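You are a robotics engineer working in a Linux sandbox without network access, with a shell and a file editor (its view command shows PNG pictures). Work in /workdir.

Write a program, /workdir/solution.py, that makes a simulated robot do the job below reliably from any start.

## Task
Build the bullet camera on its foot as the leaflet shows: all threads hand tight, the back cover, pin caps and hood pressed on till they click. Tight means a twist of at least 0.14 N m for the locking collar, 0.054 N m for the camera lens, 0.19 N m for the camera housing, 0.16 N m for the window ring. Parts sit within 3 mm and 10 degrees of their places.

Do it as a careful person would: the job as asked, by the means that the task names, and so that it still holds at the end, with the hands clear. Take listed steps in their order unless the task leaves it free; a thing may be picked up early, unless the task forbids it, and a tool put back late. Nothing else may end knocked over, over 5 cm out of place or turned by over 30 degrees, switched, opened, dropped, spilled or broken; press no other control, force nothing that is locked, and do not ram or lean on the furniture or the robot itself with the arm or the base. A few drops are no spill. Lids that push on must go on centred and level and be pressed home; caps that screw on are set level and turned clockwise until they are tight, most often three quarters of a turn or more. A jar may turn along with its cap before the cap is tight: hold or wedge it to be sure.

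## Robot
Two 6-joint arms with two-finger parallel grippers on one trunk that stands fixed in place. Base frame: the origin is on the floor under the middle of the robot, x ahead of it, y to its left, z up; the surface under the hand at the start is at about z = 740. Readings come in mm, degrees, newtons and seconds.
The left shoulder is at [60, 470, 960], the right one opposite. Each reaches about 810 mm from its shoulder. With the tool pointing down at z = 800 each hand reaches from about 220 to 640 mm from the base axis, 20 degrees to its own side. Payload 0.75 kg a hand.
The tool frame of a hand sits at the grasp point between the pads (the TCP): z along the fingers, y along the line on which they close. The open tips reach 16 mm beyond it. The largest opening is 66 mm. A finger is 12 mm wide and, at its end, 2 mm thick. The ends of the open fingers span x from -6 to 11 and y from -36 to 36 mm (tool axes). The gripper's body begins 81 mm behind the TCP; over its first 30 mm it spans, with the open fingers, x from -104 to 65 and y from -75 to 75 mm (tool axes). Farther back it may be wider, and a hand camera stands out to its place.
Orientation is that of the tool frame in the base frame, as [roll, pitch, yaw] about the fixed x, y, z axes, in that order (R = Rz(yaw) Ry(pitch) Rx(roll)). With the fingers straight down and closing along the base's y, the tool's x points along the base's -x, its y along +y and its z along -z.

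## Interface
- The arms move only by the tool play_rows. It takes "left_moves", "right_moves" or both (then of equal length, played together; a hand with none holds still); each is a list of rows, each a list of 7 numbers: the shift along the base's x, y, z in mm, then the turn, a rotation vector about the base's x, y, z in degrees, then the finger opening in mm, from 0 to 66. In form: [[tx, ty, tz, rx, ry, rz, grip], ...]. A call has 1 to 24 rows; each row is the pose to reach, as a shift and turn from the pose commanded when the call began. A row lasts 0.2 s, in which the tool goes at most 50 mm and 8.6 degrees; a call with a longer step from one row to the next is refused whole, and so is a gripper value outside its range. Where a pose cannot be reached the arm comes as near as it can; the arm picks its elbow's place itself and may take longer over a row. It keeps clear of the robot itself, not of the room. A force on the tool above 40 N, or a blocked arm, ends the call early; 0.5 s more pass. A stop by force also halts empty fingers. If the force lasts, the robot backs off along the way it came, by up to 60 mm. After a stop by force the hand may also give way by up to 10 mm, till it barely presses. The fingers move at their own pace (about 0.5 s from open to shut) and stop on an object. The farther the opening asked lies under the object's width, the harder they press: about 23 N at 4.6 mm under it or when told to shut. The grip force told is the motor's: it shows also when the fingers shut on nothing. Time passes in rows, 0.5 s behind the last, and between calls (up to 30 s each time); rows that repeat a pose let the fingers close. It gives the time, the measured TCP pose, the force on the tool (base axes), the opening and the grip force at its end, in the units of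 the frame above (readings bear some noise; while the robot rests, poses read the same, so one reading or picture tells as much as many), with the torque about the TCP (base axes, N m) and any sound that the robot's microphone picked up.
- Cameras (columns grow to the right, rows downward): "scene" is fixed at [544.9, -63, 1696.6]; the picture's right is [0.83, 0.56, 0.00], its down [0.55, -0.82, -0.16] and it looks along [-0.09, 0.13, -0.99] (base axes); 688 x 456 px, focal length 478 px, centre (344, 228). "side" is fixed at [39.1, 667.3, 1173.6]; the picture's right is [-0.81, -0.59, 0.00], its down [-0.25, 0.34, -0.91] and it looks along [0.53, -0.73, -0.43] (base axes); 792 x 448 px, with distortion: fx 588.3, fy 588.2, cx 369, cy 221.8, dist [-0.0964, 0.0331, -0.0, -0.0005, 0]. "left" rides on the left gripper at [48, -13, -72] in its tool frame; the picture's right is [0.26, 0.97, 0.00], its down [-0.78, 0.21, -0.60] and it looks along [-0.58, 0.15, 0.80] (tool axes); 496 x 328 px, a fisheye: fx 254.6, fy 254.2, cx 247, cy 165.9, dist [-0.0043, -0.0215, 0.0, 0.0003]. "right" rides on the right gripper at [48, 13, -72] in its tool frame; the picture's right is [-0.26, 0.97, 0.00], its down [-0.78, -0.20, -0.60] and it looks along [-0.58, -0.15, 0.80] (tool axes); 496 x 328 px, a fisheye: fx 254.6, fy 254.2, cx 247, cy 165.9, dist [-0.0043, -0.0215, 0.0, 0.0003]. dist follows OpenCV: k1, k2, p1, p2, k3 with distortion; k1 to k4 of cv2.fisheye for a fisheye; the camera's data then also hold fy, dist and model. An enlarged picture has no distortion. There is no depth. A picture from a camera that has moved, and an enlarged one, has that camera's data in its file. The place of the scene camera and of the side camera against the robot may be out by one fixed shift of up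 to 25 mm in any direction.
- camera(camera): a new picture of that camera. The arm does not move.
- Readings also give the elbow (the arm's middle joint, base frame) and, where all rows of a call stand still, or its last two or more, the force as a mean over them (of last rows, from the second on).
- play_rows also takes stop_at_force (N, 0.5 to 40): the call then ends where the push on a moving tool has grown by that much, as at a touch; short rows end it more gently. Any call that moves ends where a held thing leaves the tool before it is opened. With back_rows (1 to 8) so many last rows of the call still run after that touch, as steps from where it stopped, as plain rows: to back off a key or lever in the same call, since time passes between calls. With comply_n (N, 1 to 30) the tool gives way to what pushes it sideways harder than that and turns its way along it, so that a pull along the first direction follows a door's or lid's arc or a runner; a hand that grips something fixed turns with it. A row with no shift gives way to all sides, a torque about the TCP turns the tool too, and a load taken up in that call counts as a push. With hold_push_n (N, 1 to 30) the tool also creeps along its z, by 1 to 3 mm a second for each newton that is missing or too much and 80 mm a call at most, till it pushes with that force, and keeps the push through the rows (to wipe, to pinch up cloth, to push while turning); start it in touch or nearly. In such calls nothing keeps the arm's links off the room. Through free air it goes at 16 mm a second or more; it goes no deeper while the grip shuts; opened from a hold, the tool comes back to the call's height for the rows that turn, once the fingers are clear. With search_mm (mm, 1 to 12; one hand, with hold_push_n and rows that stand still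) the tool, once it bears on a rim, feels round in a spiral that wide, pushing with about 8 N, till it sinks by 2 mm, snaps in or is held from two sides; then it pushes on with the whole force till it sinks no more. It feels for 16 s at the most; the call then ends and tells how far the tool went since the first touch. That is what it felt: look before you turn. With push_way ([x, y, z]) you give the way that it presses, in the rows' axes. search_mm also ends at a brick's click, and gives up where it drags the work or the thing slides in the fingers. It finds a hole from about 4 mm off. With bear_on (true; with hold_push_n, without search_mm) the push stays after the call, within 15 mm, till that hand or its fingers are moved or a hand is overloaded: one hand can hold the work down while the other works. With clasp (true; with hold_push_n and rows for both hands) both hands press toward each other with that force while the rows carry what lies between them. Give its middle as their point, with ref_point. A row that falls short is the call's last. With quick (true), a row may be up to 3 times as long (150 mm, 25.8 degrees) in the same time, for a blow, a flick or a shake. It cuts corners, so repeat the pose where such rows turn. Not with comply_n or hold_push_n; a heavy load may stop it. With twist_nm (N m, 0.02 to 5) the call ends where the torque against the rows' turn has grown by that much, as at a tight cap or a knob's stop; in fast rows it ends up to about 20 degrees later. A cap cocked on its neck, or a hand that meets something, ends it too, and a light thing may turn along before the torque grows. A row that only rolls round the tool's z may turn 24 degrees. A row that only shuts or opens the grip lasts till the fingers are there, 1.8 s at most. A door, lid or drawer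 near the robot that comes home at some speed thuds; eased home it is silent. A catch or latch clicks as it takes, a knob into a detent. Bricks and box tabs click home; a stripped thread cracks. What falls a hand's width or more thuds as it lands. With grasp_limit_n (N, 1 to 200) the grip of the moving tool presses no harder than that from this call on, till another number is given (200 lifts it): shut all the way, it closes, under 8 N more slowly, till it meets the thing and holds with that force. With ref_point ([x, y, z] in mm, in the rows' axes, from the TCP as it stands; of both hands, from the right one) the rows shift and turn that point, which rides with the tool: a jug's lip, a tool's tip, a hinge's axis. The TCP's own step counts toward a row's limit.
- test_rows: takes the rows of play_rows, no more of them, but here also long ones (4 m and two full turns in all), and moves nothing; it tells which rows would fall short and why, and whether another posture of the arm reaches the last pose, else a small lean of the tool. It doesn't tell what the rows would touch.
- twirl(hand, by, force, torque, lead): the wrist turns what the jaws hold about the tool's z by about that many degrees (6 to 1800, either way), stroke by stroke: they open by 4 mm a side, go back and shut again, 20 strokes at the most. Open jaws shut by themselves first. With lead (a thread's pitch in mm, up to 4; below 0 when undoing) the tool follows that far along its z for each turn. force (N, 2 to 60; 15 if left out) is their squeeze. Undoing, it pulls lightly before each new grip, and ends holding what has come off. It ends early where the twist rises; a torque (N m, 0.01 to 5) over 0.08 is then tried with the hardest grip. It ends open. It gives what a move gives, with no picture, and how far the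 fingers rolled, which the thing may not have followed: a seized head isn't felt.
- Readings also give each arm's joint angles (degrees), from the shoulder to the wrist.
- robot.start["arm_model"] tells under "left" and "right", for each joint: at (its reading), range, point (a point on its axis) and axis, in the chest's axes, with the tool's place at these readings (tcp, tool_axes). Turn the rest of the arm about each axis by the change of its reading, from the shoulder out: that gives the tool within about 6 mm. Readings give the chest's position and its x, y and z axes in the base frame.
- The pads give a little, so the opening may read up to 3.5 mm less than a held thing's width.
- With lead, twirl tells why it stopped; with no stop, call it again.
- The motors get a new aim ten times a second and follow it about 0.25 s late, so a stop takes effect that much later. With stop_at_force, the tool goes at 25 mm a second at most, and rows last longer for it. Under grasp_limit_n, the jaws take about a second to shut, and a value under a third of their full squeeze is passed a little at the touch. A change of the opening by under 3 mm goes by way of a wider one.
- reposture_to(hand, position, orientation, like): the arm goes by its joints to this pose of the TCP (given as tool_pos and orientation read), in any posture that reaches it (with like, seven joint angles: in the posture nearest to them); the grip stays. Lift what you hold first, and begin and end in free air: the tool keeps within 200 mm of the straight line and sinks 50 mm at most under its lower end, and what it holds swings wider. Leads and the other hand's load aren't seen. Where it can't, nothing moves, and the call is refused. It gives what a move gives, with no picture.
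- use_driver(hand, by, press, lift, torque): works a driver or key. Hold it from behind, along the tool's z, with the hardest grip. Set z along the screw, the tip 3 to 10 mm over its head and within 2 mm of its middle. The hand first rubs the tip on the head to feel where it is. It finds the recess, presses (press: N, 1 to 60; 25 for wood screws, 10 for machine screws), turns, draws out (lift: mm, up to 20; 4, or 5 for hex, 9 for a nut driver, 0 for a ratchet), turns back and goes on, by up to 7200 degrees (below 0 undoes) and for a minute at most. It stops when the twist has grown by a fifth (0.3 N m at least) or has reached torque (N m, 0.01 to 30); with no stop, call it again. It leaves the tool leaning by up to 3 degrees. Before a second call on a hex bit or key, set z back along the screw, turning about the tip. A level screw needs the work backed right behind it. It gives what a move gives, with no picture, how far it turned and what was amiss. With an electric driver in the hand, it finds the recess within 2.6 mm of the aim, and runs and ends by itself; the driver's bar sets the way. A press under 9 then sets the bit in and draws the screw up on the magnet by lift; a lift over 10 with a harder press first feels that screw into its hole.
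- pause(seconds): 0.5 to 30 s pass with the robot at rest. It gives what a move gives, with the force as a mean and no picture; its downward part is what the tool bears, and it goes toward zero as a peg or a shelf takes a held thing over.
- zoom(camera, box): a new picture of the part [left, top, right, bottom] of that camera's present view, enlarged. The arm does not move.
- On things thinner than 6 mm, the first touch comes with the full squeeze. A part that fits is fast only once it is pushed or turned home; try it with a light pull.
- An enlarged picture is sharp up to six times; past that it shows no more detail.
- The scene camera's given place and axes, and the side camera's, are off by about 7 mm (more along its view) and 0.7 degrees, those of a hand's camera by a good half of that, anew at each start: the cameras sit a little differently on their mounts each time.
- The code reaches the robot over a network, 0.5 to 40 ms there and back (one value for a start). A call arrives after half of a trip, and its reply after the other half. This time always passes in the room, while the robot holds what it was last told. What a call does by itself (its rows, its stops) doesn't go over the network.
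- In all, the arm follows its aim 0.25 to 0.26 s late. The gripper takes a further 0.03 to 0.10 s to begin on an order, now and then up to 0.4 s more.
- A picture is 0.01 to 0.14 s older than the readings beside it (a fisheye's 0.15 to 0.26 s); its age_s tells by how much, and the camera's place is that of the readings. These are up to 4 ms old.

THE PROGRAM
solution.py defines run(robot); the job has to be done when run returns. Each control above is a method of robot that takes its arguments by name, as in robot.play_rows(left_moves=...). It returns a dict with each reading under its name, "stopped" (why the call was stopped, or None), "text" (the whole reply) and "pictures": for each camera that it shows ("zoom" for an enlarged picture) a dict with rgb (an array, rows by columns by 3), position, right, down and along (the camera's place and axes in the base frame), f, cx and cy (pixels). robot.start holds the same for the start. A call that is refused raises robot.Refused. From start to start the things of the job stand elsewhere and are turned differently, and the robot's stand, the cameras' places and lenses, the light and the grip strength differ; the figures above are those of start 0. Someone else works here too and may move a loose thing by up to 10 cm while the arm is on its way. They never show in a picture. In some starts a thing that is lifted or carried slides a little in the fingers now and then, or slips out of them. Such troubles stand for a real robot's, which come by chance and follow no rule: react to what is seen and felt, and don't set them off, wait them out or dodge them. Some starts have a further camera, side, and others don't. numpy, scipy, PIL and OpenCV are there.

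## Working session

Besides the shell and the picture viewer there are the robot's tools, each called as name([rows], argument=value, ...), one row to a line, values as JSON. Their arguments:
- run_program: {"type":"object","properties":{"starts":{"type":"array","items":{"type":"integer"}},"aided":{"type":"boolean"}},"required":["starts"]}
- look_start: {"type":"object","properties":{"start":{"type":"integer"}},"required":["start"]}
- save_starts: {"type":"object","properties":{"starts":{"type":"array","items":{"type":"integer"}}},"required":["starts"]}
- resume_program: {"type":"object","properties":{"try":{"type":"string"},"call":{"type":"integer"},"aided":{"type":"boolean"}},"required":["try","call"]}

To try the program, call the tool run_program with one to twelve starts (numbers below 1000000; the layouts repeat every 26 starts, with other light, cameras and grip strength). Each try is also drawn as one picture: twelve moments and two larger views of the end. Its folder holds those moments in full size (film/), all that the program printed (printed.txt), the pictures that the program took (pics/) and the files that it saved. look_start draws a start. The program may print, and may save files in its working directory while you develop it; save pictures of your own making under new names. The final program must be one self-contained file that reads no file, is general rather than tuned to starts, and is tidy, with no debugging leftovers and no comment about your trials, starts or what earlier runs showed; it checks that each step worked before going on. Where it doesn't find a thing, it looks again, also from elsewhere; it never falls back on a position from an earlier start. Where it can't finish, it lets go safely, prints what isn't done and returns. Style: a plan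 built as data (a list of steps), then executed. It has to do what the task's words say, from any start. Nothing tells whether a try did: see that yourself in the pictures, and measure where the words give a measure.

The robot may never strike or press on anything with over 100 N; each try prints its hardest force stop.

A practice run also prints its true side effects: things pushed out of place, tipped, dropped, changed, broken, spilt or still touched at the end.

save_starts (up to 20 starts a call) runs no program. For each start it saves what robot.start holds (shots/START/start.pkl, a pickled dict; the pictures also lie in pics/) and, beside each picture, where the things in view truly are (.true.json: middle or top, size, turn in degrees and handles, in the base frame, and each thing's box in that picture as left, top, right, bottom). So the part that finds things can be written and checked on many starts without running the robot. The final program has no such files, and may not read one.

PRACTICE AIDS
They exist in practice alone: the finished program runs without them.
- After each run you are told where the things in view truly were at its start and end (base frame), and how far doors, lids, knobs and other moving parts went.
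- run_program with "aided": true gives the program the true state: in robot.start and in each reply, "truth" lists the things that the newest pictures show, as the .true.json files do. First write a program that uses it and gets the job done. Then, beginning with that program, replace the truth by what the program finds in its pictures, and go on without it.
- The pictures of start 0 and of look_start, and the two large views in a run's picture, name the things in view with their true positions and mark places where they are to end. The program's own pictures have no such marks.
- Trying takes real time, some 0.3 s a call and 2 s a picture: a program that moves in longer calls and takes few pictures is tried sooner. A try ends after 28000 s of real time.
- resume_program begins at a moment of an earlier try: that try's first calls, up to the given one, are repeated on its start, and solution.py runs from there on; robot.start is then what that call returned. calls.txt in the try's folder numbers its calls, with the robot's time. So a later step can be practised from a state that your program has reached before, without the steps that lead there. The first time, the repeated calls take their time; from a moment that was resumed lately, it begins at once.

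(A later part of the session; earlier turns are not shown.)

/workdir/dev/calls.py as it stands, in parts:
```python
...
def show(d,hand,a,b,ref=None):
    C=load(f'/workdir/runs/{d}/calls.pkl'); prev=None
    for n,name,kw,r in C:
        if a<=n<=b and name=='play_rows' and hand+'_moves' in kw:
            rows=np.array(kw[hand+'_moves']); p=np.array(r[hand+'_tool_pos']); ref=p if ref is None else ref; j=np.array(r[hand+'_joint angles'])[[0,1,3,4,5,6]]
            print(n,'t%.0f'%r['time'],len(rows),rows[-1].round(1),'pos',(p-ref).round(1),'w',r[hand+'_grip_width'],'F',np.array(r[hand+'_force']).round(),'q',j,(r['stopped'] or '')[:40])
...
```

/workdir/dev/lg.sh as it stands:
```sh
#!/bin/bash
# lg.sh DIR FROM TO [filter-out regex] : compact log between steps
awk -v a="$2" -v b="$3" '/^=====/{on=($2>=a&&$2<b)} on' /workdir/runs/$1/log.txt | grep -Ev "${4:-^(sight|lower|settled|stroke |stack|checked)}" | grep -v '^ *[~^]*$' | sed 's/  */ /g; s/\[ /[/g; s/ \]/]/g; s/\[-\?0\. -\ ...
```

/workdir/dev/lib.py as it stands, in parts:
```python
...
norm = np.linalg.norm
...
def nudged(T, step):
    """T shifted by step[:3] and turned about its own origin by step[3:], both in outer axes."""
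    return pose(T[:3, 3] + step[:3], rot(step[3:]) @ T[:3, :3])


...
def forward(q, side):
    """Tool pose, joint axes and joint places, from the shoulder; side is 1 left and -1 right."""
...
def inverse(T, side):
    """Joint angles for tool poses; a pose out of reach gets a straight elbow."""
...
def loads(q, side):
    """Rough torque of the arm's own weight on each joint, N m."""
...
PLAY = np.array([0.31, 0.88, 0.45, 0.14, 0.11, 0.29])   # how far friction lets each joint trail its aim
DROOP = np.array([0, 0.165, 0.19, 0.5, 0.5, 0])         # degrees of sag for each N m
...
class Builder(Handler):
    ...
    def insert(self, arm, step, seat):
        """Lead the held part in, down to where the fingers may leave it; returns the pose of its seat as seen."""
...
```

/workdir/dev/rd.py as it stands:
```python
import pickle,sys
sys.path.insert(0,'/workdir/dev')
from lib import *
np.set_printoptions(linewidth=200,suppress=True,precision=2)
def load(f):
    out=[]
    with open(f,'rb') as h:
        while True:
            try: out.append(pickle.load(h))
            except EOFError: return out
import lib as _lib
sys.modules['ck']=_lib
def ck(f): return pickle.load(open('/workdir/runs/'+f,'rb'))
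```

```bash
cd /workdir; dev/lg.sh 037_start4 0 1 '^(sight|lower|settled|checked|found|inspected)' | tail -110
```

```text
===== 0 collar t 214.6 call 132 cpu 67 real 451 rss 255
plan spacer [53. -26. 6.] tilt 0 cost 10.4 left lean 30 grasp 30 w 9.0 22.0 to [-162. -49. 0.] t0 t 214.6
seen v13 spacer 0.95/0 [-0.9 0.6 0.4 -0.1 -0.3 -0.] at [51.6 -25.6 0.4] tilt 0.3 TRUE 52 -26 -0.5 y142 t0
closed 8.1 [-0.88 1.5 -1.72]
held v14 spacer 0.94/48 [0.2 -0.2 0.8 -1.7 0.9 0.] at [-160.4 -51.9 17.8] tilt 2.6 TRUE -160 -51 17.5 y53 t0
plan collar [-27. -61. 6.] tilt 0 cost 4.2 left lean 20 grasp 20 w 29.8 43.0 LAST t 250.4
seen v15 collar 0.75/0 [0.1 0.6 0.4 -0.1 0. 0.] at [-26.9 -60.4 0.4] tilt 0.1 TRUE -27 -61 0.0 y-112 t0
closed 28.9 [-0.27 0.45 0.47]
stack v16 0.90/256 [-0.2 0.2 0.2 -0.2 -0.1 -0.] at [-0.2 0.2 0.2] tilt 0.2 [-0.4 -2. 1.2]
held v16 collar 0.69/228 [-0. -0.1 0.6 1.3 1.9 -0.] at [-4.3 2.2 48.4] tilt 3.1 TRUE -3 2 48.0 y-72 t2
stack v18 0.92/286 [-0. -0.1 0.2 -0.2 -0. -0.] at [-0.3 0.2 0.2] tilt 0.2 [-0.1 -1.9 0.7]
held v18 collar 0.73/230 [0.2 -0.1 -0.1 -0.6 -0.8 0.] at [1.2 -0.7 51.2] tilt 1.0 TRUE 2 -1 51.0 y-72 t2
stack v20 0.89/239 [0.3 0.8 0.1 -0.1 -0.1 0.] at [-0. 0.9 0.1] tilt 0.2 [0.3 -1.7 0.6]
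held v20 collar 0.82/215 [0.1 -0. 0. -0.3 0.1 -0.] at [-0.1 1.2 35.7] tilt 1.4 TRUE 0 1 35.0 y-72 t1
inserted 0.02 [-0.09 0.16 5.64 -1.15 -0.51 -0.33]
stack v22 0.92/251 [0.3 -0.4 0.3 -0.1 -0. -0.1] at [0.3 0.5 0.3] tilt 0.1 [-0.3 -2. 0.7]
placed v22 collar 0.81/269 [-0.1 0. -0.9 -0.3 0.2 -0.] at [0.2 0.5 35.1] tilt 0.3 TRUE 0 0 35.0 y-72 t0
strokes left 25 10.0 -100.0
swing False 0 0 [0.34 -0.08 -0.16] [0. 0. 0.] 38.9 0.16
swing False 1 0 [1.15 0.89 -0.15] [0. 0. 0.] 38.9 0.07
swing False 2 0 [0.06 -0.01 0.29] [0. 0. 0.] 38.9 0.11
swing False 0 0 [0.18 -1.27 -0.16] [-0.27 0.07 0.13] 38.9 0.12
swing False 1 0 [0.15 -0.3 -0.66] [-0.92 -0.71 0.12] 38.9 0.09
swing False 2 0 [1.01 -0.53 -0.22] [-0.05 0.01 -0.23] 38.9 0.11
stack v24 0.90/259 [-0.4 -1. 0.4 -0. -0. -0.1] at [-0.1 -0.4 0.4] tilt 0.0 [-0.4 -1.5 1.]
placed v24 collar 0.80/255 [0.1 -0. 0.4 -0.4 -0.4 0.] at [-0.1 -0.5 35.1] tilt 0.6 TRUE 0 0 35.0 y-72 t0
thread 4.71 0 0
swing True 0 0 [-0.72 0.65 -0.5] [-0.41 1.08 0.26] 28.9 0.03
swing True 1 0 [-0.05 0.2 -0.61] [-1.04 -0.47 0.65] 28.9 0.01
swing True 2 0 [-0.07 0.27 -0.64] [-0.86 0.43 -0.06] 28.9 0.06
swing True 0 0 [0.24 -0.09 -0.01] [-0.2 0.88 0.26] 28.5 0.02
swing True 1 0 [0.17 -0.47 0.18] [-1.02 -0.53 0.65] 28.5 0.03
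swing True 2 0 [-0.49 -0.63 0.14] [-0.84 0.35 -0.06] 28.5 0.05
swing True 0 0 [0.57 0.07 -0.62] [-0.27 0.91 0.26] 28.9 0.0
swing True 1 0 [0.21 -0.54 -0.53] [-1.07 -0.39 0.65] 28.9 0.05
swing True 2 0 [-0.75 -1.02 -0.58] [-0.69 0.54 -0.06] 28.9 0.05
stack v26 0.90/255 [-0.5 -0.3 0.2 -0. -0.1 -0.9] at [-0.6 -0.7 0.2] tilt 0.1 [0. -1.3 1.]
placed v26 collar 0.81/246 [0. -0.1 -1.1 -0.6 -0.5 0.] at [-0.6 -0.8 33.6] tilt 0.8 TRUE 0 0 33.0 y-41 t0
thread 3.36 0 0
swing True 0 0 [1.54 -0.03 -0.26] [-0.44 0.89 0.26] 28.9 0.02
swing True 1 0 [1.26 -0.83 -0.37] [-1.14 -0.23 0.65] 28.9 0.03
swing True 2 0 [-0.3 -0.65 -0.41] [-0.47 0.85 -0.06] 28.5 0.06
swing True 0 0 [0.66 0.1 0.73] [-0.9 0.9 0.26] 28.5 0.01
swing True 1 0 [0.29 0.04 1.02] [-1.52 0.02 0.65] 28.5 0.07
swing True 2 0 [-0.13 -0.07 0.99] [-0.38 1.04 -0.06] 28.5 0.07
swing True 0 0 [-1.17 0.42 0.92] [-1.1 0.87 0.26] 29.2 0.04
swing True 1 0 [-0.67 0.88 0.92] [-1.6 0.01 0.62] 29.2 0.04
swing True 2 0 [0.96 0.83 0.69] [-0.34 1.06 -0.06] 29.2 0.1
stack v28 0.92/262 [-0.4 0.2 0.5 -0. -0.1 0.7] at [-1. -0.5 0.5] tilt 0.1 [0.3 -1.3 0.6]
placed v28 collar 0.80/243 [0. -0. -0.9 -0.6 -0.3 0.] at [-1. -0.5 32.5] tilt 0.7 TRUE 0 0 32.0 y-11 t0
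thread 2.0 0 0
swing True 0 0 [0.3 -0.11 -0.05] [-0.75 0.74 0.26] 28.5 0.01
swing True 1 0 [0.49 0.22 -0.06] [-1.4 -0.26 0.62] 28.5 0.05
swing True 2 0 [0.6 0.24 -0.22] [-0.62 0.81 -0.06] 28.5 0.07
swing True 0 0 [-0.27 0.03 0.84] [-0.84 0.78 0.26] 28.5 0.05
swing True 1 0 [-0.21 0.31 0.83] [-1.55 -0.32 0.62] 28.5 0.01
swing True 2 0 [1. 1.12 0.49] [-0.8 0.74 -0.06] 28.5 0.03
swing True 0 0 [0.62 -0.02 -0.16] [-0.76 0.77 0.26] 29.2 0.02
swing True 1 0 [0.59 -0.45 -0.38] [-1.48 -0.42 0.62] 29.2 0.03
swing True 2 0 [0.51 -0.19 -0.22] [-1.1 0.4 -0.06] 29.2 0.04
stack v30 0.92/281 [0.7 0. 0.6 -0. -0.1 -0.5] at [-0.3 -0.5 0.6] tilt 0.1 [-0.5 -1.8 0.9]
placed v30 collar 0.80/244 [-0. 0. -0.8 -0.1 0.4 0.] at [-0.3 -0.4 31.2] tilt 0.4 TRUE 0 0 31.0 y20 t0
thread 0.59 0 0
swing True 0 0 [-0.5 -0.04 0.11] [-0.95 0.77 0.26] 28.5 0.04
swing True 1 0 [-0.34 0.03 0.3] [-1.66 -0.28 0.62] 28.5 0.04
STOPPED stopped in row 9 (left hand): the torque grew by the amount asked; the commanded pose is now the measured one
swing True 2 1 [0.15 -0.43 -0.08] [-1.26 0.46 -0.06] 28.5 -0.4
STOPPED stopped in row 3 (left hand): the torque grew by the amount asked; the commanded pose is now the measured one
swing True 0 1 [-1.66 -0.49 6.34] [-0.79 0.78 0.26] 28.5 -0.29
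stack v32 0.30/317 [2.3 -2.8 1.2 -0. -0.3 0.3] at [2. -3.2 1.2] tilt 0.3 [-0.9 2.7 -0.5]
TROUBLE the camera's body is not where it was
stack v34 0.46/310 [1.8 -2.3 2. 0.4 0. -0.4] at [1.5 -2.8 2.] tilt 0.4 [-1.6 0.3 1.5]
placed v34 collar 0.54/297 [-0.1 -1.4 1.3 2.8 0.3 -0.] at [1.5 -4.1 31.9] tilt 2.8 TRUE 0 -3 33.0 y-72 t6
strokes left 25 10.0 -100.0
swing False 0 0 [0.84 1.2 -0.31] [0. 0. 0.] 39.2 0.12
swing False 1 0 [0.6 0.59 0.1] [0. 0. 0.] 39.2 0.05
swing False 2 0 [0.46 0.27 0.44] [0. 0. 0.] 39.2 0.1
swing False 0 0 [0.29 0.55 1.59] [-0.67 -0.96 0.24] 39.2 0.11
swing False 1 0 [0.4 1. 0.] [-0.48 -0.47 -0.08] 39.2 0.07
swing False 2 0 [-0.06 0.19 1.24] [-0.37 -0.22 -0.36] 39.2 0.1
stack v36 0.38/287 [-0.3 2.6 -0.3 0.4 -0.2 0.7] at [1.2 -0.2 -0.3] tilt 0.5 [-0.3 -0.1 1.3]
TROUBLE the camera's body is not where it was
stack v38 0.44/256 [0.6 -0.3 1.8 0.4 -0.1 -0.1] at [2.1 -3.1 1.8] tilt 0.4 [-2.2 2.4 0.]
placed v38 collar 0.32/297 [-0.2 -0.8 -3.7 2.5 0.5 -0.] at [1.9 -3.9 32.3] tilt 2.6 TRUE 0 -3 33.0 y-72 t6
TROUBLE no collar is in sight
stack v48 0.43/254 [-0. 0. 1.5 0.2 -0. -0.1] at [2.1 -3.1 1.5] tilt 0.2 [-2. 2.7 0.4]
placed v48 collar 0.27/297 [-0.5 -0.5 -4. 2. 0.2 -0.] at [1.7 -3.6 32.] tilt 2.0 TRUE 0 -3 33.0 y-72 t6
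TROUBLE no collar is in sight
stack v52 0.45/251 [0.1 -0.2 1.5 0.3 -0.4 0.5] at [2.2 -3.2 1.5] tilt 0.5 [-1.7 2.6 0.]
placed v52 collar 0.35/297 [-0.2 -1.2 -4.4 1.6 0.1 -0.] at [2. -4.4 31.6] tilt 1.6 TRUE 0 -3 33.0 y-72 t6
TROUBLE no collar is in sight
stack v60 0.42/255 [0.1 0.3 1.7 0.3 -0.3 -0.1] at [2.3 -2.9 1.7] tilt 0.4 [-2.1 2. 0.1]
placed v60 collar 0.28/297 [-0.8 -0.5 -3.6 2.2 0.6 -0.] at [1.5 -3.4 32.4] tilt 2.3 TRUE 0 -3 33.0 y-72 t6
TROUBLE no collar is in sight
GAVE UP the collar could not be put on
```

```bash
cd /workdir; cat dev/calls.py; python - <<'E'
import sys; sys.path.insert(0,'dev')
from calls import *
C=load('037_start4')
idx=[i for i,c in enumerate(C) if c[3].get('stopped')]
print([(C[i][0]) for i in idx])
show('037_start4','left',C[idx[0]][0]-5,C[idx[1]][0]+6)
E
```

```text
import sys; sys.path.insert(0,"/workdir/dev")
from rd import *
def show(d,hand,a,b,ref=None):
    C=load(f'/workdir/runs/{d}/calls.pkl'); prev=None
    for n,name,kw,r in C:
        if a<=n<=b and name=='play_rows' and hand+'_moves' in kw:
            rows=np.array(kw[hand+'_moves']); p=np.array(r[hand+'_tool_pos']); ref=p if ref is None else ref; j=np.array(r[hand+'_joint angles'])[[0,1,3,4,5,6]]
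            print(n,'t%.0f'%r['time'],len(rows),rows[-1].round(1),'pos',(p-ref).round(1),'w',r[hand+'_grip_width'],'F',np.array(r[hand+'_force']).round(),'q',j,(r['stopped'] or '')[:40])
if __name__=='__main__': show(sys.argv[1],sys.argv[2],int(sys.argv[3]),int(sys.argv[4]))Traceback (most recent call last):
  File "<stdin>", line 3, in <module>
  File "/workdir/dev/rd.py", line 7, in load
    with open(f,'rb') as h:
         ~~~~^^^^^^^^
FileNotFoundError: [Errno 2] No such file or directory: '037_start4'
```

```bash
cd /workdir; cat > dev/calls.py <<'E'
import sys; sys.path.insert(0,"/workdir/dev")
from rd import *
np.set_printoptions(linewidth=220,suppress=True)
def calls(d): return load(f'/workdir/runs/{d}/calls.pkl')
def stops(d): return [(n,r['stopped'][:60]) for n,name,kw,r in calls(d) if r.get('stopped')]
def show(d,hand,a,b,ref=None):
    for n,name,kw,r in calls(d):
        if a<=n<=b and name=='play_rows' and hand+'_moves' in kw:
            rows=np.array(kw[hand+'_moves']); p=np.array(r[hand+'_tool_pos']); ref=p if ref is None else ref; j=np.array(r[hand+'_joint angles'])[[0,1,3,4,5,6]]
            print(n,'t%.0f'%r['time'],len(rows),rows[-1].round(1),'pos',(p-ref).round(1),'w',r[hand+'_grip_width'],'F',np.array(r[hand+'_force']).round(),'Mz',r[hand+'_moment'][2],'q',j,(r['stopped'] or '')[:18],r.get('heard') or '')
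if __name__=='__main__':
    if len(sys.argv)==2: print(*stops(sys.argv[1]),sep='\n')
    else: show(sys.argv[1],sys.argv[2],int(sys.argv[3]),int(sys.argv[4]))
E
python dev/calls.py 037_start4
```

```text
(296, 'stopped in row 9 (left hand): the torque grew by the amount ')
(301, 'stopped in row 3 (left hand): the torque grew by the amount ')
```

```bash
cd /workdir; python dev/calls.py 037_start4 left 284 306
```

```text
284 t434 1 [0. 0. 0. 0. 0. 0. 0.] pos [0. 0. 0.] w 29.2 F [-10.  11.   2.] Mz -0.13 q [ 47.6  55.4  53.7 -25.1  58.4  67.7]  
285 t435 3 [  3.    5.   10.4   0.3  -1.2 -20.5   0. ] pos [-0.2  0.3 -0.4] w 29.2 F [ 12. -12.  -4.] Mz 0.16 q [ 45.5  50.2  64.2 -20.3  45.3  46.2]  
286 t437 4 [  0.    0.5  -0.1   1.6  -1.2 -27.3   0. ] pos [ 0.   1.2 -1. ] w 29.2 F [ 12. -11.  -4.] Mz 0.11 q [41.4 47.4 69.9 -3.  36.5  4.7]  
287 t439 9 [  2.    4.1 -15.6   3.7  -1.  -61.5   0. ] pos [ 2.   3.8 -2.8] w 29.2 F [-14.   8.   3.] Mz 0.15 q [ 33.5  58.2  48.2  24.8  64.1 -76.1]  
288 t440 1 [ 0.  0.  0.  0.  0.  0. 39.] pos [ 2.4  3.5 -3. ] w 39.2 F [ 5. -3. -1.] Mz 0.06 q [ 33.5  58.3  48.1  24.9  64.  -76.3]  
289 t444 17 [ -5.4  -9.7   4.9  -4.7   2.5 109.4  39. ] pos [-0.9 -0.9  0.5] w 39.2 F [-10.  13.   2.] Mz -0.12 q [ 47.7  55.2  53.8 -25.   58.2  67.5]  
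290 t445 1 [ 0.  0.  0.  0.  0.  0. 39.] pos [-0.9 -1.   0.5] w 39.2 F [-10.  12.   2.] Mz -0.13 q [ 47.7  55.2  53.8 -25.   58.2  67.6]  
293 t446 1 [0. 0. 0. 0. 0. 0. 0.] pos [-0.2 -0.7 -0.2] w 28.5 F [-12.  13.   2.] Mz 0.04 q [ 47.7  55.6  53.1 -25.1  58.8  68. ]  
294 t448 3 [  4.    5.1  10.4   0.3  -1.2 -20.5   0. ] pos [-0.5  0.3 -0.6] w 28.5 F [ 7. -8. -3.] Mz 0.18 q [ 45.4  50.1  64.2 -20.   45.3  45.4]  
295 t449 4 [  0.    0.6  -0.1   1.6  -1.2 -27.3   0. ] pos [-0.1  1.7 -0.8] w 28.5 F [ 11. -10.  -4.] Mz 0.12 q [41.3 47.4 69.7 -2.8 36.9  4.5]  
296 t452 9 [  2.    4.  -15.6   3.7  -1.  -61.5   0. ] pos [ 2.2  3.5 -2.9] w 28.5 F [11. -6.  2.] Mz -0.29 q [ 34.   55.4  53.9  24.6  58.  -68.2] stopped in row 9 ( 
297 t454 1 [ 0.  0.  0.  0.  0.  0. 39.] pos [ 1.4  3.7 -2.8] w 39.6 F [-8.  6.  1.] Mz 0.06 q [ 34.   55.4  53.9  24.5  58.3 -68.1]  
298 t457 15 [  1.2 -10.3  15.7  -3.4   0.7 100.1  39. ] pos [ 5.7 -4.5 15.8] w 39.6 F [-11.  14.   2.] Mz -0.14 q [ 48.1  56.9  47.8 -26.   63.5  67. ]  
299 t458 2 [-5.4  3.7 -6.7  0.   0.   0.  39. ] pos [ 0.   0.1 -0.4] w 39.6 F [ 12. -12.  -3.] Mz -0.01 q [ 48.3  57.1  50.6 -26.8  61.8  68.5]  
300 t460 1 [0. 0. 0. 0. 0. 0. 0.] pos [-0.6 -0.3 -0.3] w 28.9 F [ 2. -1. -0.] Mz -0.19 q [ 48.4  56.8  51.3 -27.   61.2  69. ]  
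301 t461 3 [  8.5   1.1  17.5   0.3  -1.2 -20.5   0. ] pos [-1.5 -0.9  5.3] w 28.5 F [-9. 10.  2.] Mz -0.15 q [ 47.1  52.8  57.6 -23.6  54.4  55.3] stopped in row 3 ( 
302 t462 1 [ 0.  0.  0.  0.  0.  0. 39.] pos [-2.4  0.   5.2] w 38.5 F [-6.  6.  1.] Mz -0.01 q [ 47.1  52.8  57.6 -23.7  54.8  55.3]  
303 t464 4 [ 3.4 -4.5  5.4 -3.7 -1.4 11.8 39. ] pos [ 4.2 -3.7 12. ] w 38.5 F [-4.  5.  4.] Mz -0.03 q [ 47.7  54.6  53.2 -25.7  58.1  68.5]  
304 t465 1 [ 0.  0.  0.  0.  0.  0. 39.] pos [ 4.5 -4.1 12.2] w 38.5 F [-2.  4.  3.] Mz -0.04 q [ 47.7  54.6  53.2 -25.9  57.9  68.7]  
```

```bash
cd /workdir; cat src/e_kinematics.py; cat dev/rd.py; cat > /tmp/st.py <<'E'
import sys,glob; sys.path.insert(0,'/workdir/dev')
from calls import *
import lib; from lib import *
for d in sorted(glob.glob('/workdir/runs/037_start*')):
    C=calls(d.split('/')[-1])
    for i,(n,name,kw,r) in enumerate(C):
        if r.get('stopped') and 'torque' in r['stopped'] and i+2<len(C):
            hand='left' if 'left_moves' in kw else 'right'; side=1 if hand=='left' else -1
            n2,name2,kw2,r2=C[i+2]
            if name2!='play_rows' or hand+'_moves' not in kw2: continue
            rows=np.array(kw2[hand+'_moves'])
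            if abs(rows[-1][5])<30: continue
            J=lambda r: np.array(r[hand+'_joint angles'])[[0,1,3,4,5,6]]
            q0,q1=J(r),J(r2)
            sag=lambda q: DROOP*loads(q,side)
            aim1=forward(q1-sag(q1)+PLAY*np.sign(q1-q0)*[1,0,0,1,0,1]+PLAY*[0,1,-1,0,1,0],side)[0]
            aim0=nudged(aim1,-rows[-1][:6])
            lead0=inverse(aim0,side)-q0+sag(q0)
            print(d[-7:],n,hand,'lead at stop',lead0.round(2),'sag',sag(q0).round(2))
E
python /tmp/st.py
```

```text
# ---------------------------------------------------------------- kinematics

ELBOW_OFFSET, LINK, WRIST = 59.55, 300.0, 199.45
UPPER = float(np.hypot(ELBOW_OFFSET, LINK))
LOWEST = np.array([-166, -91, 27, -146, 16, -164])
HIGHEST = np.array([166, 68.5, 146, 146, 116, 164])


def hinge(axis, degrees):
    c, s = np.cos(np.radians(degrees)), np.sin(np.radians(degrees))
    R = np.zeros(np.shape(degrees) + (3, 3))
    i, j = (axis + 1) % 3, (axis + 2) % 3
    R[..., axis, axis], R[..., i, i], R[..., j, j], R[..., j, i], R[..., i, j] = 1, c, c, s, -s
    return R


def forward(q, side):
    """Tool pose, joint axes and joint places, from the shoulder; side is 1 left and -1 right."""
    q = np.asarray(q, float)
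    R, p = np.eye(3), np.zeros(q.shape[:-1] + (3,))
    axes, places = [], []
    links = (0, 0, 0), (ELBOW_OFFSET, 0, LINK), (0, 0, LINK), (0, 0, 0), (0, 0, 0), (0, 0, WRIST)
    for i, (axis, link) in enumerate(zip((2, 1, 1, 2, 1, 2), links)):
        sense = -side if axis == 2 else 1
        R = R @ hinge(axis, sense * q[..., i])
        axes.append(sense * R[..., axis])
        places.append(p)
        p = p + R @ np.array(link, float)
    T = np.zeros(q.shape[:-1] + (4, 4))
    T[..., :3, :3], T[..., :3, 3], T[..., 3, 3] = R, p, 1
    return T, np.stack(axes, -2), np.stack(places, -2)


def inverse(T, side):
    """Joint angles for tool poses; a pose out of reach gets a straight elbow."""
    wrist = T[..., :3, 3] - WRIST * T[..., :3, 2]
    heading = np.degrees(np.arctan2(wrist[..., 1], wrist[..., 0]))
    bend = np.arccos(np.clip(((wrist ** 2).sum(-1) - UPPER ** 2 - LINK ** 2) / (2 * UPPER * LINK), -1, 1))
    lean = (np.arctan2(norm(wrist[..., :2], axis=-1), wrist[..., 2])
            - np.arctan2(LINK * np.sin(bend), UPPER + LINK * np.cos(bend)))
    crook = np.arctan2(ELBOW_OFFSET, LINK)
    M = np.swapaxes(hinge(2, heading) @ hinge(1, np.degrees(lean + bend)), -1, -2) @ T[..., :3, :3]
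    return np.degrees(np.stack([
        -side * np.radians(heading), lean - crook, bend + crook,
        -side * np.arctan2(M[..., 1, 2], M[..., 0, 2]), np.arccos(np.clip(M[..., 2, 2], -1, 1)),
        -side * np.arctan2(M[..., 2, 1], -M[..., 2, 0])], -1))


def loads(q, side):
    """Rough torque of the arm's own weight on each joint, N m."""
    T, axes, places = forward(q, side)
    masses = ((2, 0.8, 0.7 * places[..., 2, :]), (3, 0.7, 0.4 * places[..., 2, :] + 0.6 * places[..., 3, :]),
              (6, 0.8, T[..., :3, 3] - 125 * T[..., :3, 2]))
    return sum((np.arange(6) < joints) * (axes * np.cross(at[..., None, :] - places, -0.00981 * kg * UP)).sum(-1)
               for joints, kg, at in masses)


def tool_pose(point, yaw, tilt, roll=0.0):
    """Fingers down, leaning by tilt towards yaw; at roll 0 the camera is on the side they come from."""
    return pose(point) @ turn(z=yaw) @ turn(y=180 - tilt) @ turn(z=roll)
import pickle,sys
sys.path.insert(0,'/workdir/dev')
from lib import *
np.set_printoptions(linewidth=200,suppress=True,precision=2)
def load(f):
    out=[]
    with open(f,'rb') as h:
        while True:
            try: out.append(pickle.load(h))
            except EOFError: return out
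import lib as _lib
sys.modules['ck']=_lib
def ck(f): return pickle.load(open('/workdir/runs/'+f,'rb'))
start11 1260 right lead at stop [ 0.05 -0.31  1.29 -0.3  -0.71  0.38] sag [0.   1.48 0.69 0.14 0.05 0.  ]
start17 515 right lead at stop [ 0.04  0.04  0.29  0.28 -0.08 -0.6 ] sag [0.   1.52 0.67 0.11 0.04 0.  ]
start17 1865 right lead at stop [ 0.03  0.05  0.43 -0.19 -0.04 -0.86] sag [ 0.    1.49  0.69  0.14  0.04 -0.  ]
start17 2006 right lead at stop [-0.04  0.2   0.01  0.29  0.06 -0.54] sag [ 0.    1.45  0.69  0.12  0.06 -0.  ]
start23 1389 left lead at stop [-0.01  0.06  0.62 -0.16 -0.35  0.63] sag [ 0.    1.5   0.69 -0.13  0.04  0.  ]
_start4 296 left lead at stop [ 0.07  0.24  0.25  0.03 -0.2   0.66] sag [ 0.    1.52  0.67 -0.1   0.05 -0.  ]
```

```bash
cd /workdir; cat > /tmp/st.py <<'E'
import sys,glob; sys.path.insert(0,'/workdir/dev')
from calls import *
import lib; from lib import *
for d in sorted(glob.glob('/workdir/runs/037_start*')):
    C=calls(d.split('/')[-1])
    for i,(n,name,kw,r) in enumerate(C):
        if r.get('stopped') and i+4<len(C):
            hand='left' if 'left_moves' in kw else 'right'; side=1 if hand=='left' else -1
            J=lambda r: np.array(r[hand+'_joint angles'])[[0,1,3,4,5,6]]
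            sag=lambda q: DROOP*loads(q,side)
            q0=J(r); tot=[]
            for n2,name2,kw2,r2 in C[i+1:i+12]:
                if name2=='play_rows' and hand+'_moves' in kw2:
                    rows=np.array(kw2[hand+'_moves']); tot.append(rows[-1][:6])
                    if norm(rows[-1][:6])>5: break
            if r2.get('stopped') or not tot: continue
            q1=J(r2)
            aim=forward(q0-sag(q0),side)[0]
            for s in tot: aim=nudged(aim,s)
            lead1=inverse(aim,side)-q1+sag(q1)
            print(d[-7:],n,hand,r['stopped'][30:52],'row',tot[-1].round(),'lead after',lead1.round(2),'moved',(q1-q0).round())
E
python /tmp/st.py
```

```text
_start1 146 left the held thing left th row [-225.  401.  105.    9.   33.   27.] lead after [-0.39 -0.89  0.75  0.08  0.73  0.1 ] moved [-36. -60.  56.  11.  35. -14.]
_start1 660 left the held thing left th row [-165.   86.  172.    9.   16.   70.] lead after [ 0.51  1.   -0.72 -0.87  0.28  1.14] moved [ -2. -39.  11. -20.  36.  81.]
_start1 1147 left the torque grew by the row [ 1. -2. 25. -2. -2.  8.] lead after [ 0.03 -0.9   0.06  0.2   0.45 -0.19] moved [ 1. -2.  0. -4. -1. 11.]
_start1 1487 right  the held thing left t row [ -86. -400.  200.    1.    3.    0.] lead after [-0.16  0.33  0.2   0.25  0.27 -0.36] moved [-45. -66.  55.   4.  11. -46.]
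start10 245 left the torque grew by the row [ -1. -10.  16.  -2.  -1.  19.] lead after [ 0.17  0.7  -0.65 -0.29  0.36  0.61] moved [  4.   6. -15.  -6.  18.  19.]
start10 1343 left the torque grew by the row [ 3. -6. 18. -1. -1.  2.] lead after [ 0.33 -0.02  0.63 -0.12 -0.68  0.47] moved [ 0.  1. -5. -0.  4.  1.]
start11 916 right  the torque grew by th row [ 9. -0. 13. -0.  1. 19.] lead after [-0.18  0.37 -0.24 -0.   -0.08 -0.1 ] moved [ -2.   6. -14.   6.  14. -20.]
start11 1260 right  the torque grew by th row [  2.  -9.  -6.  -7.  10. 106.] lead after [-0.32  1.91 -3.14  0.08  1.64  0.7 ] moved [ -17.    8.  -19.   59.   18. -139.]
start11 1410 right  the torque grew by th row [10.  1. 14.  0.  0. 16.] lead after [-0.22 -0.09  0.56 -0.16 -0.62 -0.18] moved [ -2.   8. -19.   4.  17. -14.]
start13 268 left the torque grew by the row [ 3. -7.  8. -0. -1.  3.] lead after [ 0.06 -0.07  0.35  0.13 -0.62  0.01] moved [ 1.  1. -4. -1.  3.  3.]
start13 278 left the torque grew by the row [ 1. -7.  7. -0.  0.  3.] lead after [ 0.02  0.12  0.28  0.03 -0.52  0.09] moved [ 0.  1. -3.  0.  3.  3.]
start15 286 left the torque grew by the row [ 2. -9. 13. -1. -0.  2.] lead after [ 0.24  0.04  0.18  0.2  -0.14  0.09] moved [ 0.  1. -5.  1.  3.  0.]
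start15 922 left the torque grew by the row [-1. -7. 15. -1. -0. 18.] lead after [ 0.27  0.6  -0.26 -0.47 -0.02  0.47] moved [  4.   2.  -7. -13.   8.  26.]
start15 927 left the torque grew by the row [-3. -5.  3. -1.  0. 15.] lead after [ 0.12  0.52 -0.43 -0.35  0.11  0.06] moved [  3.   2.  -4. -11.   6.  23.]
start15 1312 left the torque grew by the row [ 3. -8. 15. -1. -1. 13.] lead after [ 0.41 -0.03  0.83 -0.48 -0.4   0.91] moved [  2.   6. -14.  -4.  13.  12.]
start17 515 right  the torque grew by th row [  5.  -1.   8.  -1.   2. 103.] lead after [-0.51  1.09 -1.23  0.48  0.63  0.23] moved [ -14.    1.   -5.   51.    5. -137.]
start17 1865 right  the torque grew by th row [  3.  -4.   9.  -2.   3. 106.] lead after [-0.32  1.47 -2.08  0.13  1.35  1.37] moved [ -17.   -2.   -1.   60.    1. -142.]
start17 2006 right  the torque grew by th row [ 4. -1.  9. -1.  3. 94.] lead after [-0.44  0.93 -0.92  0.5   0.47  0.11] moved [ -16.    4.  -11.   58.   11. -129.]
start17 2021 right  the torque grew by th row [ 5. -0.  7.  0. -3.  7.] lead after [-0.25  0.03  0.43  0.06 -0.14  0.05] moved [-0.  1. -4.  1.  3. -7.]
start18 536 right  the torque grew by th row [10. -3. 13. -1. -1. 17.] lead after [-0.34  0.    0.78  0.26 -0.8  -0.41] moved [ -2.   4. -12.   3.  12. -18.]
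start18 1062 right  the force on the tool row [ -31. -460.  248.   -9.   21.  -73.] lead after [ 0.13  0.22 -0.05 -0.11  0.3   0.03] moved [-50. -61.  33.  -2.  48.  24.]
start18 1186 right  the force on the tool row [ -30. -460.  247.  -11.   24.  -73.] lead after [-0.23  0.26  0.08 -0.28  0.05 -0.35] moved [-50. -60.  30.  -3.  54.  26.]
start18 1341 right  the force on the tool row [ -24. -453.  250.   -7.   16.  -75.] lead after [ 0.94  0.48 -0.19 -0.43 -0.21  0.64] moved [-51. -62.  36.  -2.  42.  26.]
start18 1464 right  the force on the tool row [ -30. -449.  250.   -7.   16.  -73.] lead after [ 0.93  0.42 -0.18 -0.29 -0.04  1.04] moved [-50. -62.  36.  -2.  42.  24.]
start18 1608 right  the force on the tool row [ -31. -461.  248.  -10.   22.  -74.] lead after [ 0.29  0.12 -0.01 -0.29  0.33  0.28] moved [-50. -61.  32.  -3.  50.  27.]
start23 322 left the torque grew by the row [ 2. -9. 11. -1. -1.  2.] lead after [ 0.1   0.4  -0.27  0.32 -0.59 -0.41] moved [ 1.  0. -3. -1.  3.  3.]
start23 1389 left the torque grew by the row [ -2.  -7.  12.   0.   2. 104.] lead after [ 0.46  1.17 -1.73 -0.38  1.03 -0.82] moved [ 17.  -0.  -3. -60.   3. 140.]
start23 1544 left the torque grew by the row [-2. -5.  7. -1. -1.  1.] lead after [ 0.13 -0.64  0.08  0.51 -0.15 -0.19] moved [ 0.  0. -0. -1.  0.  2.]
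start23 1565 left the torque grew by the row [-2. -6.  8. -1. -0.  1.] lead after [ 0.09  0.09  0.32  0.7  -0.32 -0.59] moved [ 1.  0. -2. -1.  2.  2.]
_start3 832 left the torque grew by the row [-0. -7. 13. -2. -1.  4.] lead after [ 0.28  0.16 -0.23 -0.04 -0.04  0.38] moved [ 1.  0. -2. -2.  2.  5.]
_start3 837 left the torque grew by the row [ 0. -6. 10. -1. -1.  8.] lead after [ 0.18 -0.05  0.12 -0.23 -0.09  0.58] moved [ 2.  1. -4. -5.  4. 10.]
_start3 1182 right  the held thing left t row [ -21. -343.  245.   20.   31.   57.] lead after [-0.48  0.93 -0.6   0.41  0.89  0.45] moved [ -56.  -68.   44.   29.    1. -125.]
_start4 296 left the torque grew by the row [  1. -10.  16.  -3.   1. 100.] lead after [ 0.3   1.06 -1.53 -0.22  1.06 -0.82] moved [ 14.   2.  -6. -51.   6. 135.]
_start4 301 left the torque grew by the row [ 3. -4.  5. -4. -1. 12.] lead after [ 0.29  0.18 -0.07 -0.2   0.11  0.14] moved [ 1.  2. -4. -2.  4. 13.]
_start7 862 right  the force on the tool row [ -58. -234.  255.   25.   29.   76.] lead after [-0.01  0.92 -0.3   0.55  0.16  0.69] moved [ -44.  -62.   28.   28.    8. -136.]
_start7 946 right  the force on the tool row [ -58. -234.  256.   31.   33.   76.] lead after [-0.1   0.38 -0.04 -0.02  0.64  0.9 ] moved [ -45.  -66.   34.   30.   -1. -137.]
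_start7 1058 right  the force on the tool row [ -53. -235.  256.   25.   28.   74.] lead after [-0.35  0.29  0.49 -0.2   0.24  0.62] moved [ -44.  -60.   27.   28.    8. -134.]
_start7 1223 right  the force on the tool row [ -54. -235.  252.  -56.   20. -124.] lead after [ 0.24 -0.11 -0.3  -0.62  0.7   0.88] moved [-15. -60.  23. -39.   7. 138.]
_start7 1343 right  the force on the tool row [ -45. -226.  249.  -60.   12. -119.] lead after [-0.44 -0.14 -0.47 -0.08  0.72 -0.01] moved [-14. -60.  27. -35.   2. 131.]
```

```bash
cd /workdir; grep -n "=====\|TROUBLE" runs/037_start13/log.txt | cut -c1-120; dev/lg.sh 037_start13 4 6 '^(sight|checked|found|inspected)' | head -70
```

```text
1:===== -1 survey t 0.0 call 0 cpu 1 real 0 rss 98
53:===== 0 collar t 215.0 call 123 cpu 53 real 384 rss 253
154:===== 1 cover t 449.3 call 284 cpu 69 real 750 rss 256
198:===== 2 seal t 516.7 call 354 cpu 74 real 832 rss 256
243:===== 3 power t 572.5 call 413 cpu 78 real 898 rss 256
270:===== 4 spacer t 608.3 call 451 cpu 82 real 971 rss 256
301:===== 5 spacer t 657.7 call 495 cpu 88 real 1051 rss 256
332:===== 6 sensor t 714.8 call 551 cpu 95 real 1129 rss 256
382:===== 7 spacer t 779.3 call 619 cpu 100 real 1227 rss 256
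417:TROUBLE the camera's body is not where it was
463:TROUBLE the camera's body is not where it was
503:TROUBLE the camera's body is not where it was
540:TROUBLE the spacer is not where it was
577:TROUBLE the camera's body is not where it was
617:TROUBLE the camera's body is not where it was
623:===== 99 end t 1416.9 call 1103 cpu 169 real 1990 rss 256
===== 4 spacer t 608.3 call 451 cpu 82 real 971 rss 256
plan spacer [-234. -38. -5.] tilt 0 cost 2.4 left lean 15 grasp 15 w 9.0 22.0 LAST t 608.3
seen v57 spacer 0.82/0 [-0.8 -0.2 -0.3 0.1 -0.2 0.] at [-235. -38.4 -10.4] tilt 0.2 TRUE -234 -39 -10.5 y22 t0
settled 2 [-0.77 0.2 -0.09]
closed 7.8 [-0.5 -0.47 -0.18]
stack v58 0.86/457 [-0.4 0.4 -0.3 -0.2 -0.3 -0.2] at [0.8 -0.4 29.7] tilt 0.3 [-2. -2.4 1.9]
held v58 spacer 0.73/78 [1.2 -0.5 -0.3 -0.4 -0.9 0.] at [3.4 -15.6 111.] tilt 1.5 TRUE 3 -15 111.5 y-40 t1
settled 1 [-0.58 -0.69 1.34]
settled 2 [0.12 0.22 -0.88]
lower 0 [0.16 -0.04 15.2] [-13.5 9.6 0.3]
lower 0 [1.42 -0.81 14.53] [8.3 -5.8 2.5]
lower 0 [1.3 -0.67 14.32] [7.6 -5. 1.6]
lower 1 [-0.84 -0.4 14.02] [-8.4 6.6 -1.4]
lower 2 [0.61 -0.03 12.39] [-14. 10.6 -0.5]
lower 0 [1.13 -0.42 11.4] [4.9 -2.9 1.1]
lower 0 [0.83 -0.93 11.4] [7.1 -3.7 1.4]
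lower 1 [-0.04 -1.21 13.42] [-12.5 10.4 -0.6]
lower 2 [1.01 -0.28 11.59] [8.8 -6.4 1.1]
lower 3 [-0.71 0.06 11.19] [1.7 -0.7 -2.4]
lower 4 [0.5 0.14 8.8] [9.3 -7.5 0.8]
lower 0 [-0.1 -0.87 6.71] [7.7 -4.9 0.8]
lower 0 [-0.03 -0.06 3.11] [6.1 -5.3 1.9]
lower 0 [0.45 -0.54 0.32] [-4.5 3.5 2.5]
stack v60 0.77/617 [-0.2 -0.1 0. -0.2 0. 0.1] at [0.7 -0.6 30.] tilt 0.2 [-1.6 -1.4 1.3]
held v60 spacer 0.80/70 [-0.6 0.6 0.8 0.1 0.6 0.] at [0.7 -17.4 86.6] tilt 0.6 TRUE 1 -18 86.5 y-40 t0
inserted 0.32 [0.06 0.01 17.88 0.09 -0.6 -0.3]
stack v62 0.72/638 [-0.1 0.3 0.4 -0.1 -0.1 -0.1] at [0.6 -0.4 30.4] tilt 0.1 [-1.6 -1.7 1.]
placed v62 spacer 0.71/161 [0. -0.2 0.4 -0.7 -1.1 0.] at [0.6 -17.6 69.] tilt 1.3 TRUE 1 -18 68.5 y-40 t0
===== 5 spacer t 657.7 call 495 cpu 88 real 1051 rss 256
plan spacer [-202. -242. 5.] tilt 0 cost 5.0 left lean 30 grasp 30 w 9.0 22.0 LAST t 657.7
seen v64 spacer 0.89/0 [0.3 -0.1 0.4 -0.1 -0.2 0.] at [-201.6 -242.2 0.3] tilt 0.2 TRUE -201 -242 -0.5 y19 t0
settled 10 [-0.42 -0.42 -0.49]
closed 8.0 [-0.6 -0.48 -0.41]
stack v65 0.85/376 [-0.2 -0. -0.3 -0. -0.3 -0.2] at [0.5 -0.4 29.7] tilt 0.3 [-1.8 -2.1 2.2]
held v65 spacer 0.71/79 [1.7 0.1 0.5 -0.7 2.2 0.] at [4.5 21. 112.3] tilt 2.3 TRUE 3 21 113.5 y42 t1
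stack v67 0.84/391 [-0.3 0.1 -0.5 -0.1 -0.3 0.1] at [0.3 -0.3 29.5] tilt 0.3 [-1.7 -2.4 2.2]
held v67 spacer 0.68/78 [-0. -0.2 0.2 -0. -4. -0.1] at [1.9 16.2 111.8] tilt 4.5 TRUE 0 16 112.5 y41 t2
stack v69 0.85/394 [-0.1 -0.1 -0.1 -0.1 -0.3 -0.1] at [0.4 -0.5 29.9] tilt 0.3 [-1.6 -2.1 1.9]
held v69 spacer 0.69/77 [-0.3 0. 0.2 0.2 -0.1 -0.] at [-1.2 20.3 109.3] tilt 0.9 TRUE -2 20 109.5 y41 t3
settled 2 [1. 0.48 1.18]
settled 1 [0.28 0.26 0.01]
lower 0 [0.65 -0.22 16.52] [2.6 -2.1 3.8]
lower 0 [0.02 0.02 14.6] [2. -1.4 3.6]
lower 0 [0.81 -0.08 12.32] [0.9 -1.8 5.1]
lower 0 [0.65 0.01 10.37] [0.3 -1. 4.3]
lower 0 [0.8 0.08 7.73] [-0.2 0.1 4.1]
lower 0 [1.29 0.29 6.04] [1.5 -2.7 4.9]
lower 0 [0.7 0.22 3.68] [0.8 1. 3.7]
lower 0 [0.76 -0.49 2.17] [1.3 -1.9 3.8]
lower 0 [0.81 0.24 0.82] [1.6 -2.6 3.6]
lower 0 [0.32 1.02 -0.59] [-6. 5.4 2.7]
stack v71 0.81/598 [-0.5 0.7 -0.2 -0.3 -0.5 0.5] at [0.1 0.2 29.8] tilt 0.6 [-1.1 -1.7 2.]
held v71 spacer 0.59/63 [-0.7 0. 0.4 0.1 0.3 -0.] at [0.2 18. 85.1] tilt 0.6 TRUE 0 18 85.5 y42 t3
inserted -0.59 [0.56 0.62 16.85 0.8 0.84 -0.01]
stack v73 0.80/580 [-0.3 -0.1 -0.1 -0.1 -0.2 0.1] at [0. -0.1 29.9] tilt 0.2 [-0.9 -1.5 1.7]
placed v73 spacer 0.74/136 [0.1 0.3 -0. 0.3 -0.2 -0.] at [0.2 17.2 68.6] tilt 0.4 TRUE 0 17 68.5 y33 t0
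```

```bash
cd /workdir; sed -n 382,425p runs/037_start13/log.txt | grep -v '^checked' | cut -c1-170
```

```text
===== 7 spacer t 779.3 call 619 cpu 100 real 1227 rss 256
plan spacer [ -66. -207.    5.] tilt 0 cost 5.4 left lean 35 grasp 35 w 9.0 22.0 LAST t 779.3
sight left 0.8 82 [0.12 0.02 0.15 0.09 0.09 0.04]
seen v84 spacer 0.97/0 [ 0.5  0.3  0.4 -0.4 -0.2  0. ] at [ -65.5 -207.1    0.4] tilt 0.5 TRUE -66 -207 -0.5 y4 t0
settled 7 [ 0.8  -0.06 -0.41]
closed 7.7 [ 1.19  0.7  -0.38]
sight right 0.73 803 [-0.25  0.14  0.06 -0.01 -0.02 -0.01]
sight left 0.7 425 [-0.03  0.    0.01 -0.04 -0.1   0.01]
stack v85  0.81/360 [-1.6  0.1 -0.7 -0.3  0.  -0.1] at [-0.2 -0.6 29.3] tilt 0.3 [-1.2 -1.6  2.3]
held v85 spacer 0.44/75 [-2.1 -0.4  2.   2.  12.3 -0. ] at [  0.6 -17.  115.1] tilt 12.0 TRUE 2 -16 115.5 y54 t1
stack v87  0.81/345 [ 0.1  0.8 -0.4  0.   0.   0. ] at [-0.1  0.1 29.6] tilt 0.0 [-1.5 -2.   2.1]
held v87 spacer 0.45/69 [ 0.3 -0.1  0.  -0.2  0.4  0. ] at [ -0.9 -17.5 111.5] tilt 0.8 TRUE -1 -17 112.5 y54 t11
settled 0 [-0.89 -0.53  2.91]
settled 5 [-0.45  0.29 -0.54]
lower 0 [ 1.02 -1.38 12.26] [ 2.3 -1.8  4.9]
lower 0 [ 1.21 -1.44 12.27] [ 1.7 -3.1  4.5]
lower 1 [-1.52 -0.12 11.06] [-7.   8.2  0.6]
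lower 0 [ 0.7  -0.98  9.06] [-7.7  6.   4.3]
lower 0 [ 0.13 -0.51  5.59] [ 3.1 -4.2  2.4]
lower 0 [-0.43 -0.59  4.27] [ 1.5 -1.5  4.3]
lower 0 [-0.5  -1.03  3.13] [-3.4  1.3  5.6]
lower 0 [-0.31 -1.17  2.93] [-0.7 -0.6  6.1]
lower 1 [-0.42 -1.17  2.72] [-1.8  0.6  5.2]
lower 2 [ 0.05 -0.8   2.69] [-0.3 -3.   6.4]
lower 3 [-0.67 -0.73  2.15] [-4.8  3.9  3.4]
lower 4 [ 0.35 -1.    1.99] [-1.3 -1.   6.6]
lower 5 [-0.36 -0.65  1.54] [-5.3  5.1  3.4]
lower 6 [ 0.67 -1.35  1.42] [-3.3  2.4  8.7]
lower 7 [-0.44 -1.11  1.26] [-8.4  7.4  6.3]
lower 8 [-0.12 -1.66  1.11] [-3.7  2.2  8.4]
stack v89  0.79/568 [ 0.3 -0.7 -0.3  0.2  0.   0.4] at [ 0.2 -0.6 29.7] tilt 0.2 [-0.8 -1.4  1.7]
held v89 spacer 0.56/70 [  0.2   0.6   1.5  -2.3 -14.1   0.1] at [  0.8 -18.2  91.5] tilt 14.0 TRUE 0 -18 91.5 y54 t11
inserted 1.11 [  0.43  -0.35  10.72  -3.05 -13.67  -0.5 ]
sight left 0.63 481 [-0.27 -0.07 -0.13 -0.02 -0.09 -0.  ]
stack v91  0.22/346 [-2.9  1.2  0.3  0.2  0.  -0.2] at [-2.7  0.7 30.3] tilt 0.2 [-0.9  2.7  3.8]
TROUBLE the camera's body is not where it was
sight left 0.27 436 [ 0.68  0.08  0.31  0.11 -0.01  0.01]
held v93 spacer 0.85/55 [ 1.3  0.7 -1.  -0.1  0.3 -0. ] at [-164.   -84.6   11. ] tilt 0.6 TRUE -164 -85 11.5 y84 t3
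lower 0 [2.6  0.79 6.01] [ 1.4 -1.3  3.7]
lower 0 [2.31 1.26 4.78] [ 2.3 -1.4  3.4]
lower 0 [1.8  2.37 2.35] [-0.6  0.5  4. ]
lower 0 [2.63 1.67 1.65] [-5.3 13.3  4.3]
lower 0 [2.99 0.75 1.47] [ 2.6 -5.7  5. ]
lower 1 [2.89 0.75 1.47] [ 3.2 -4.6  1.9]
```

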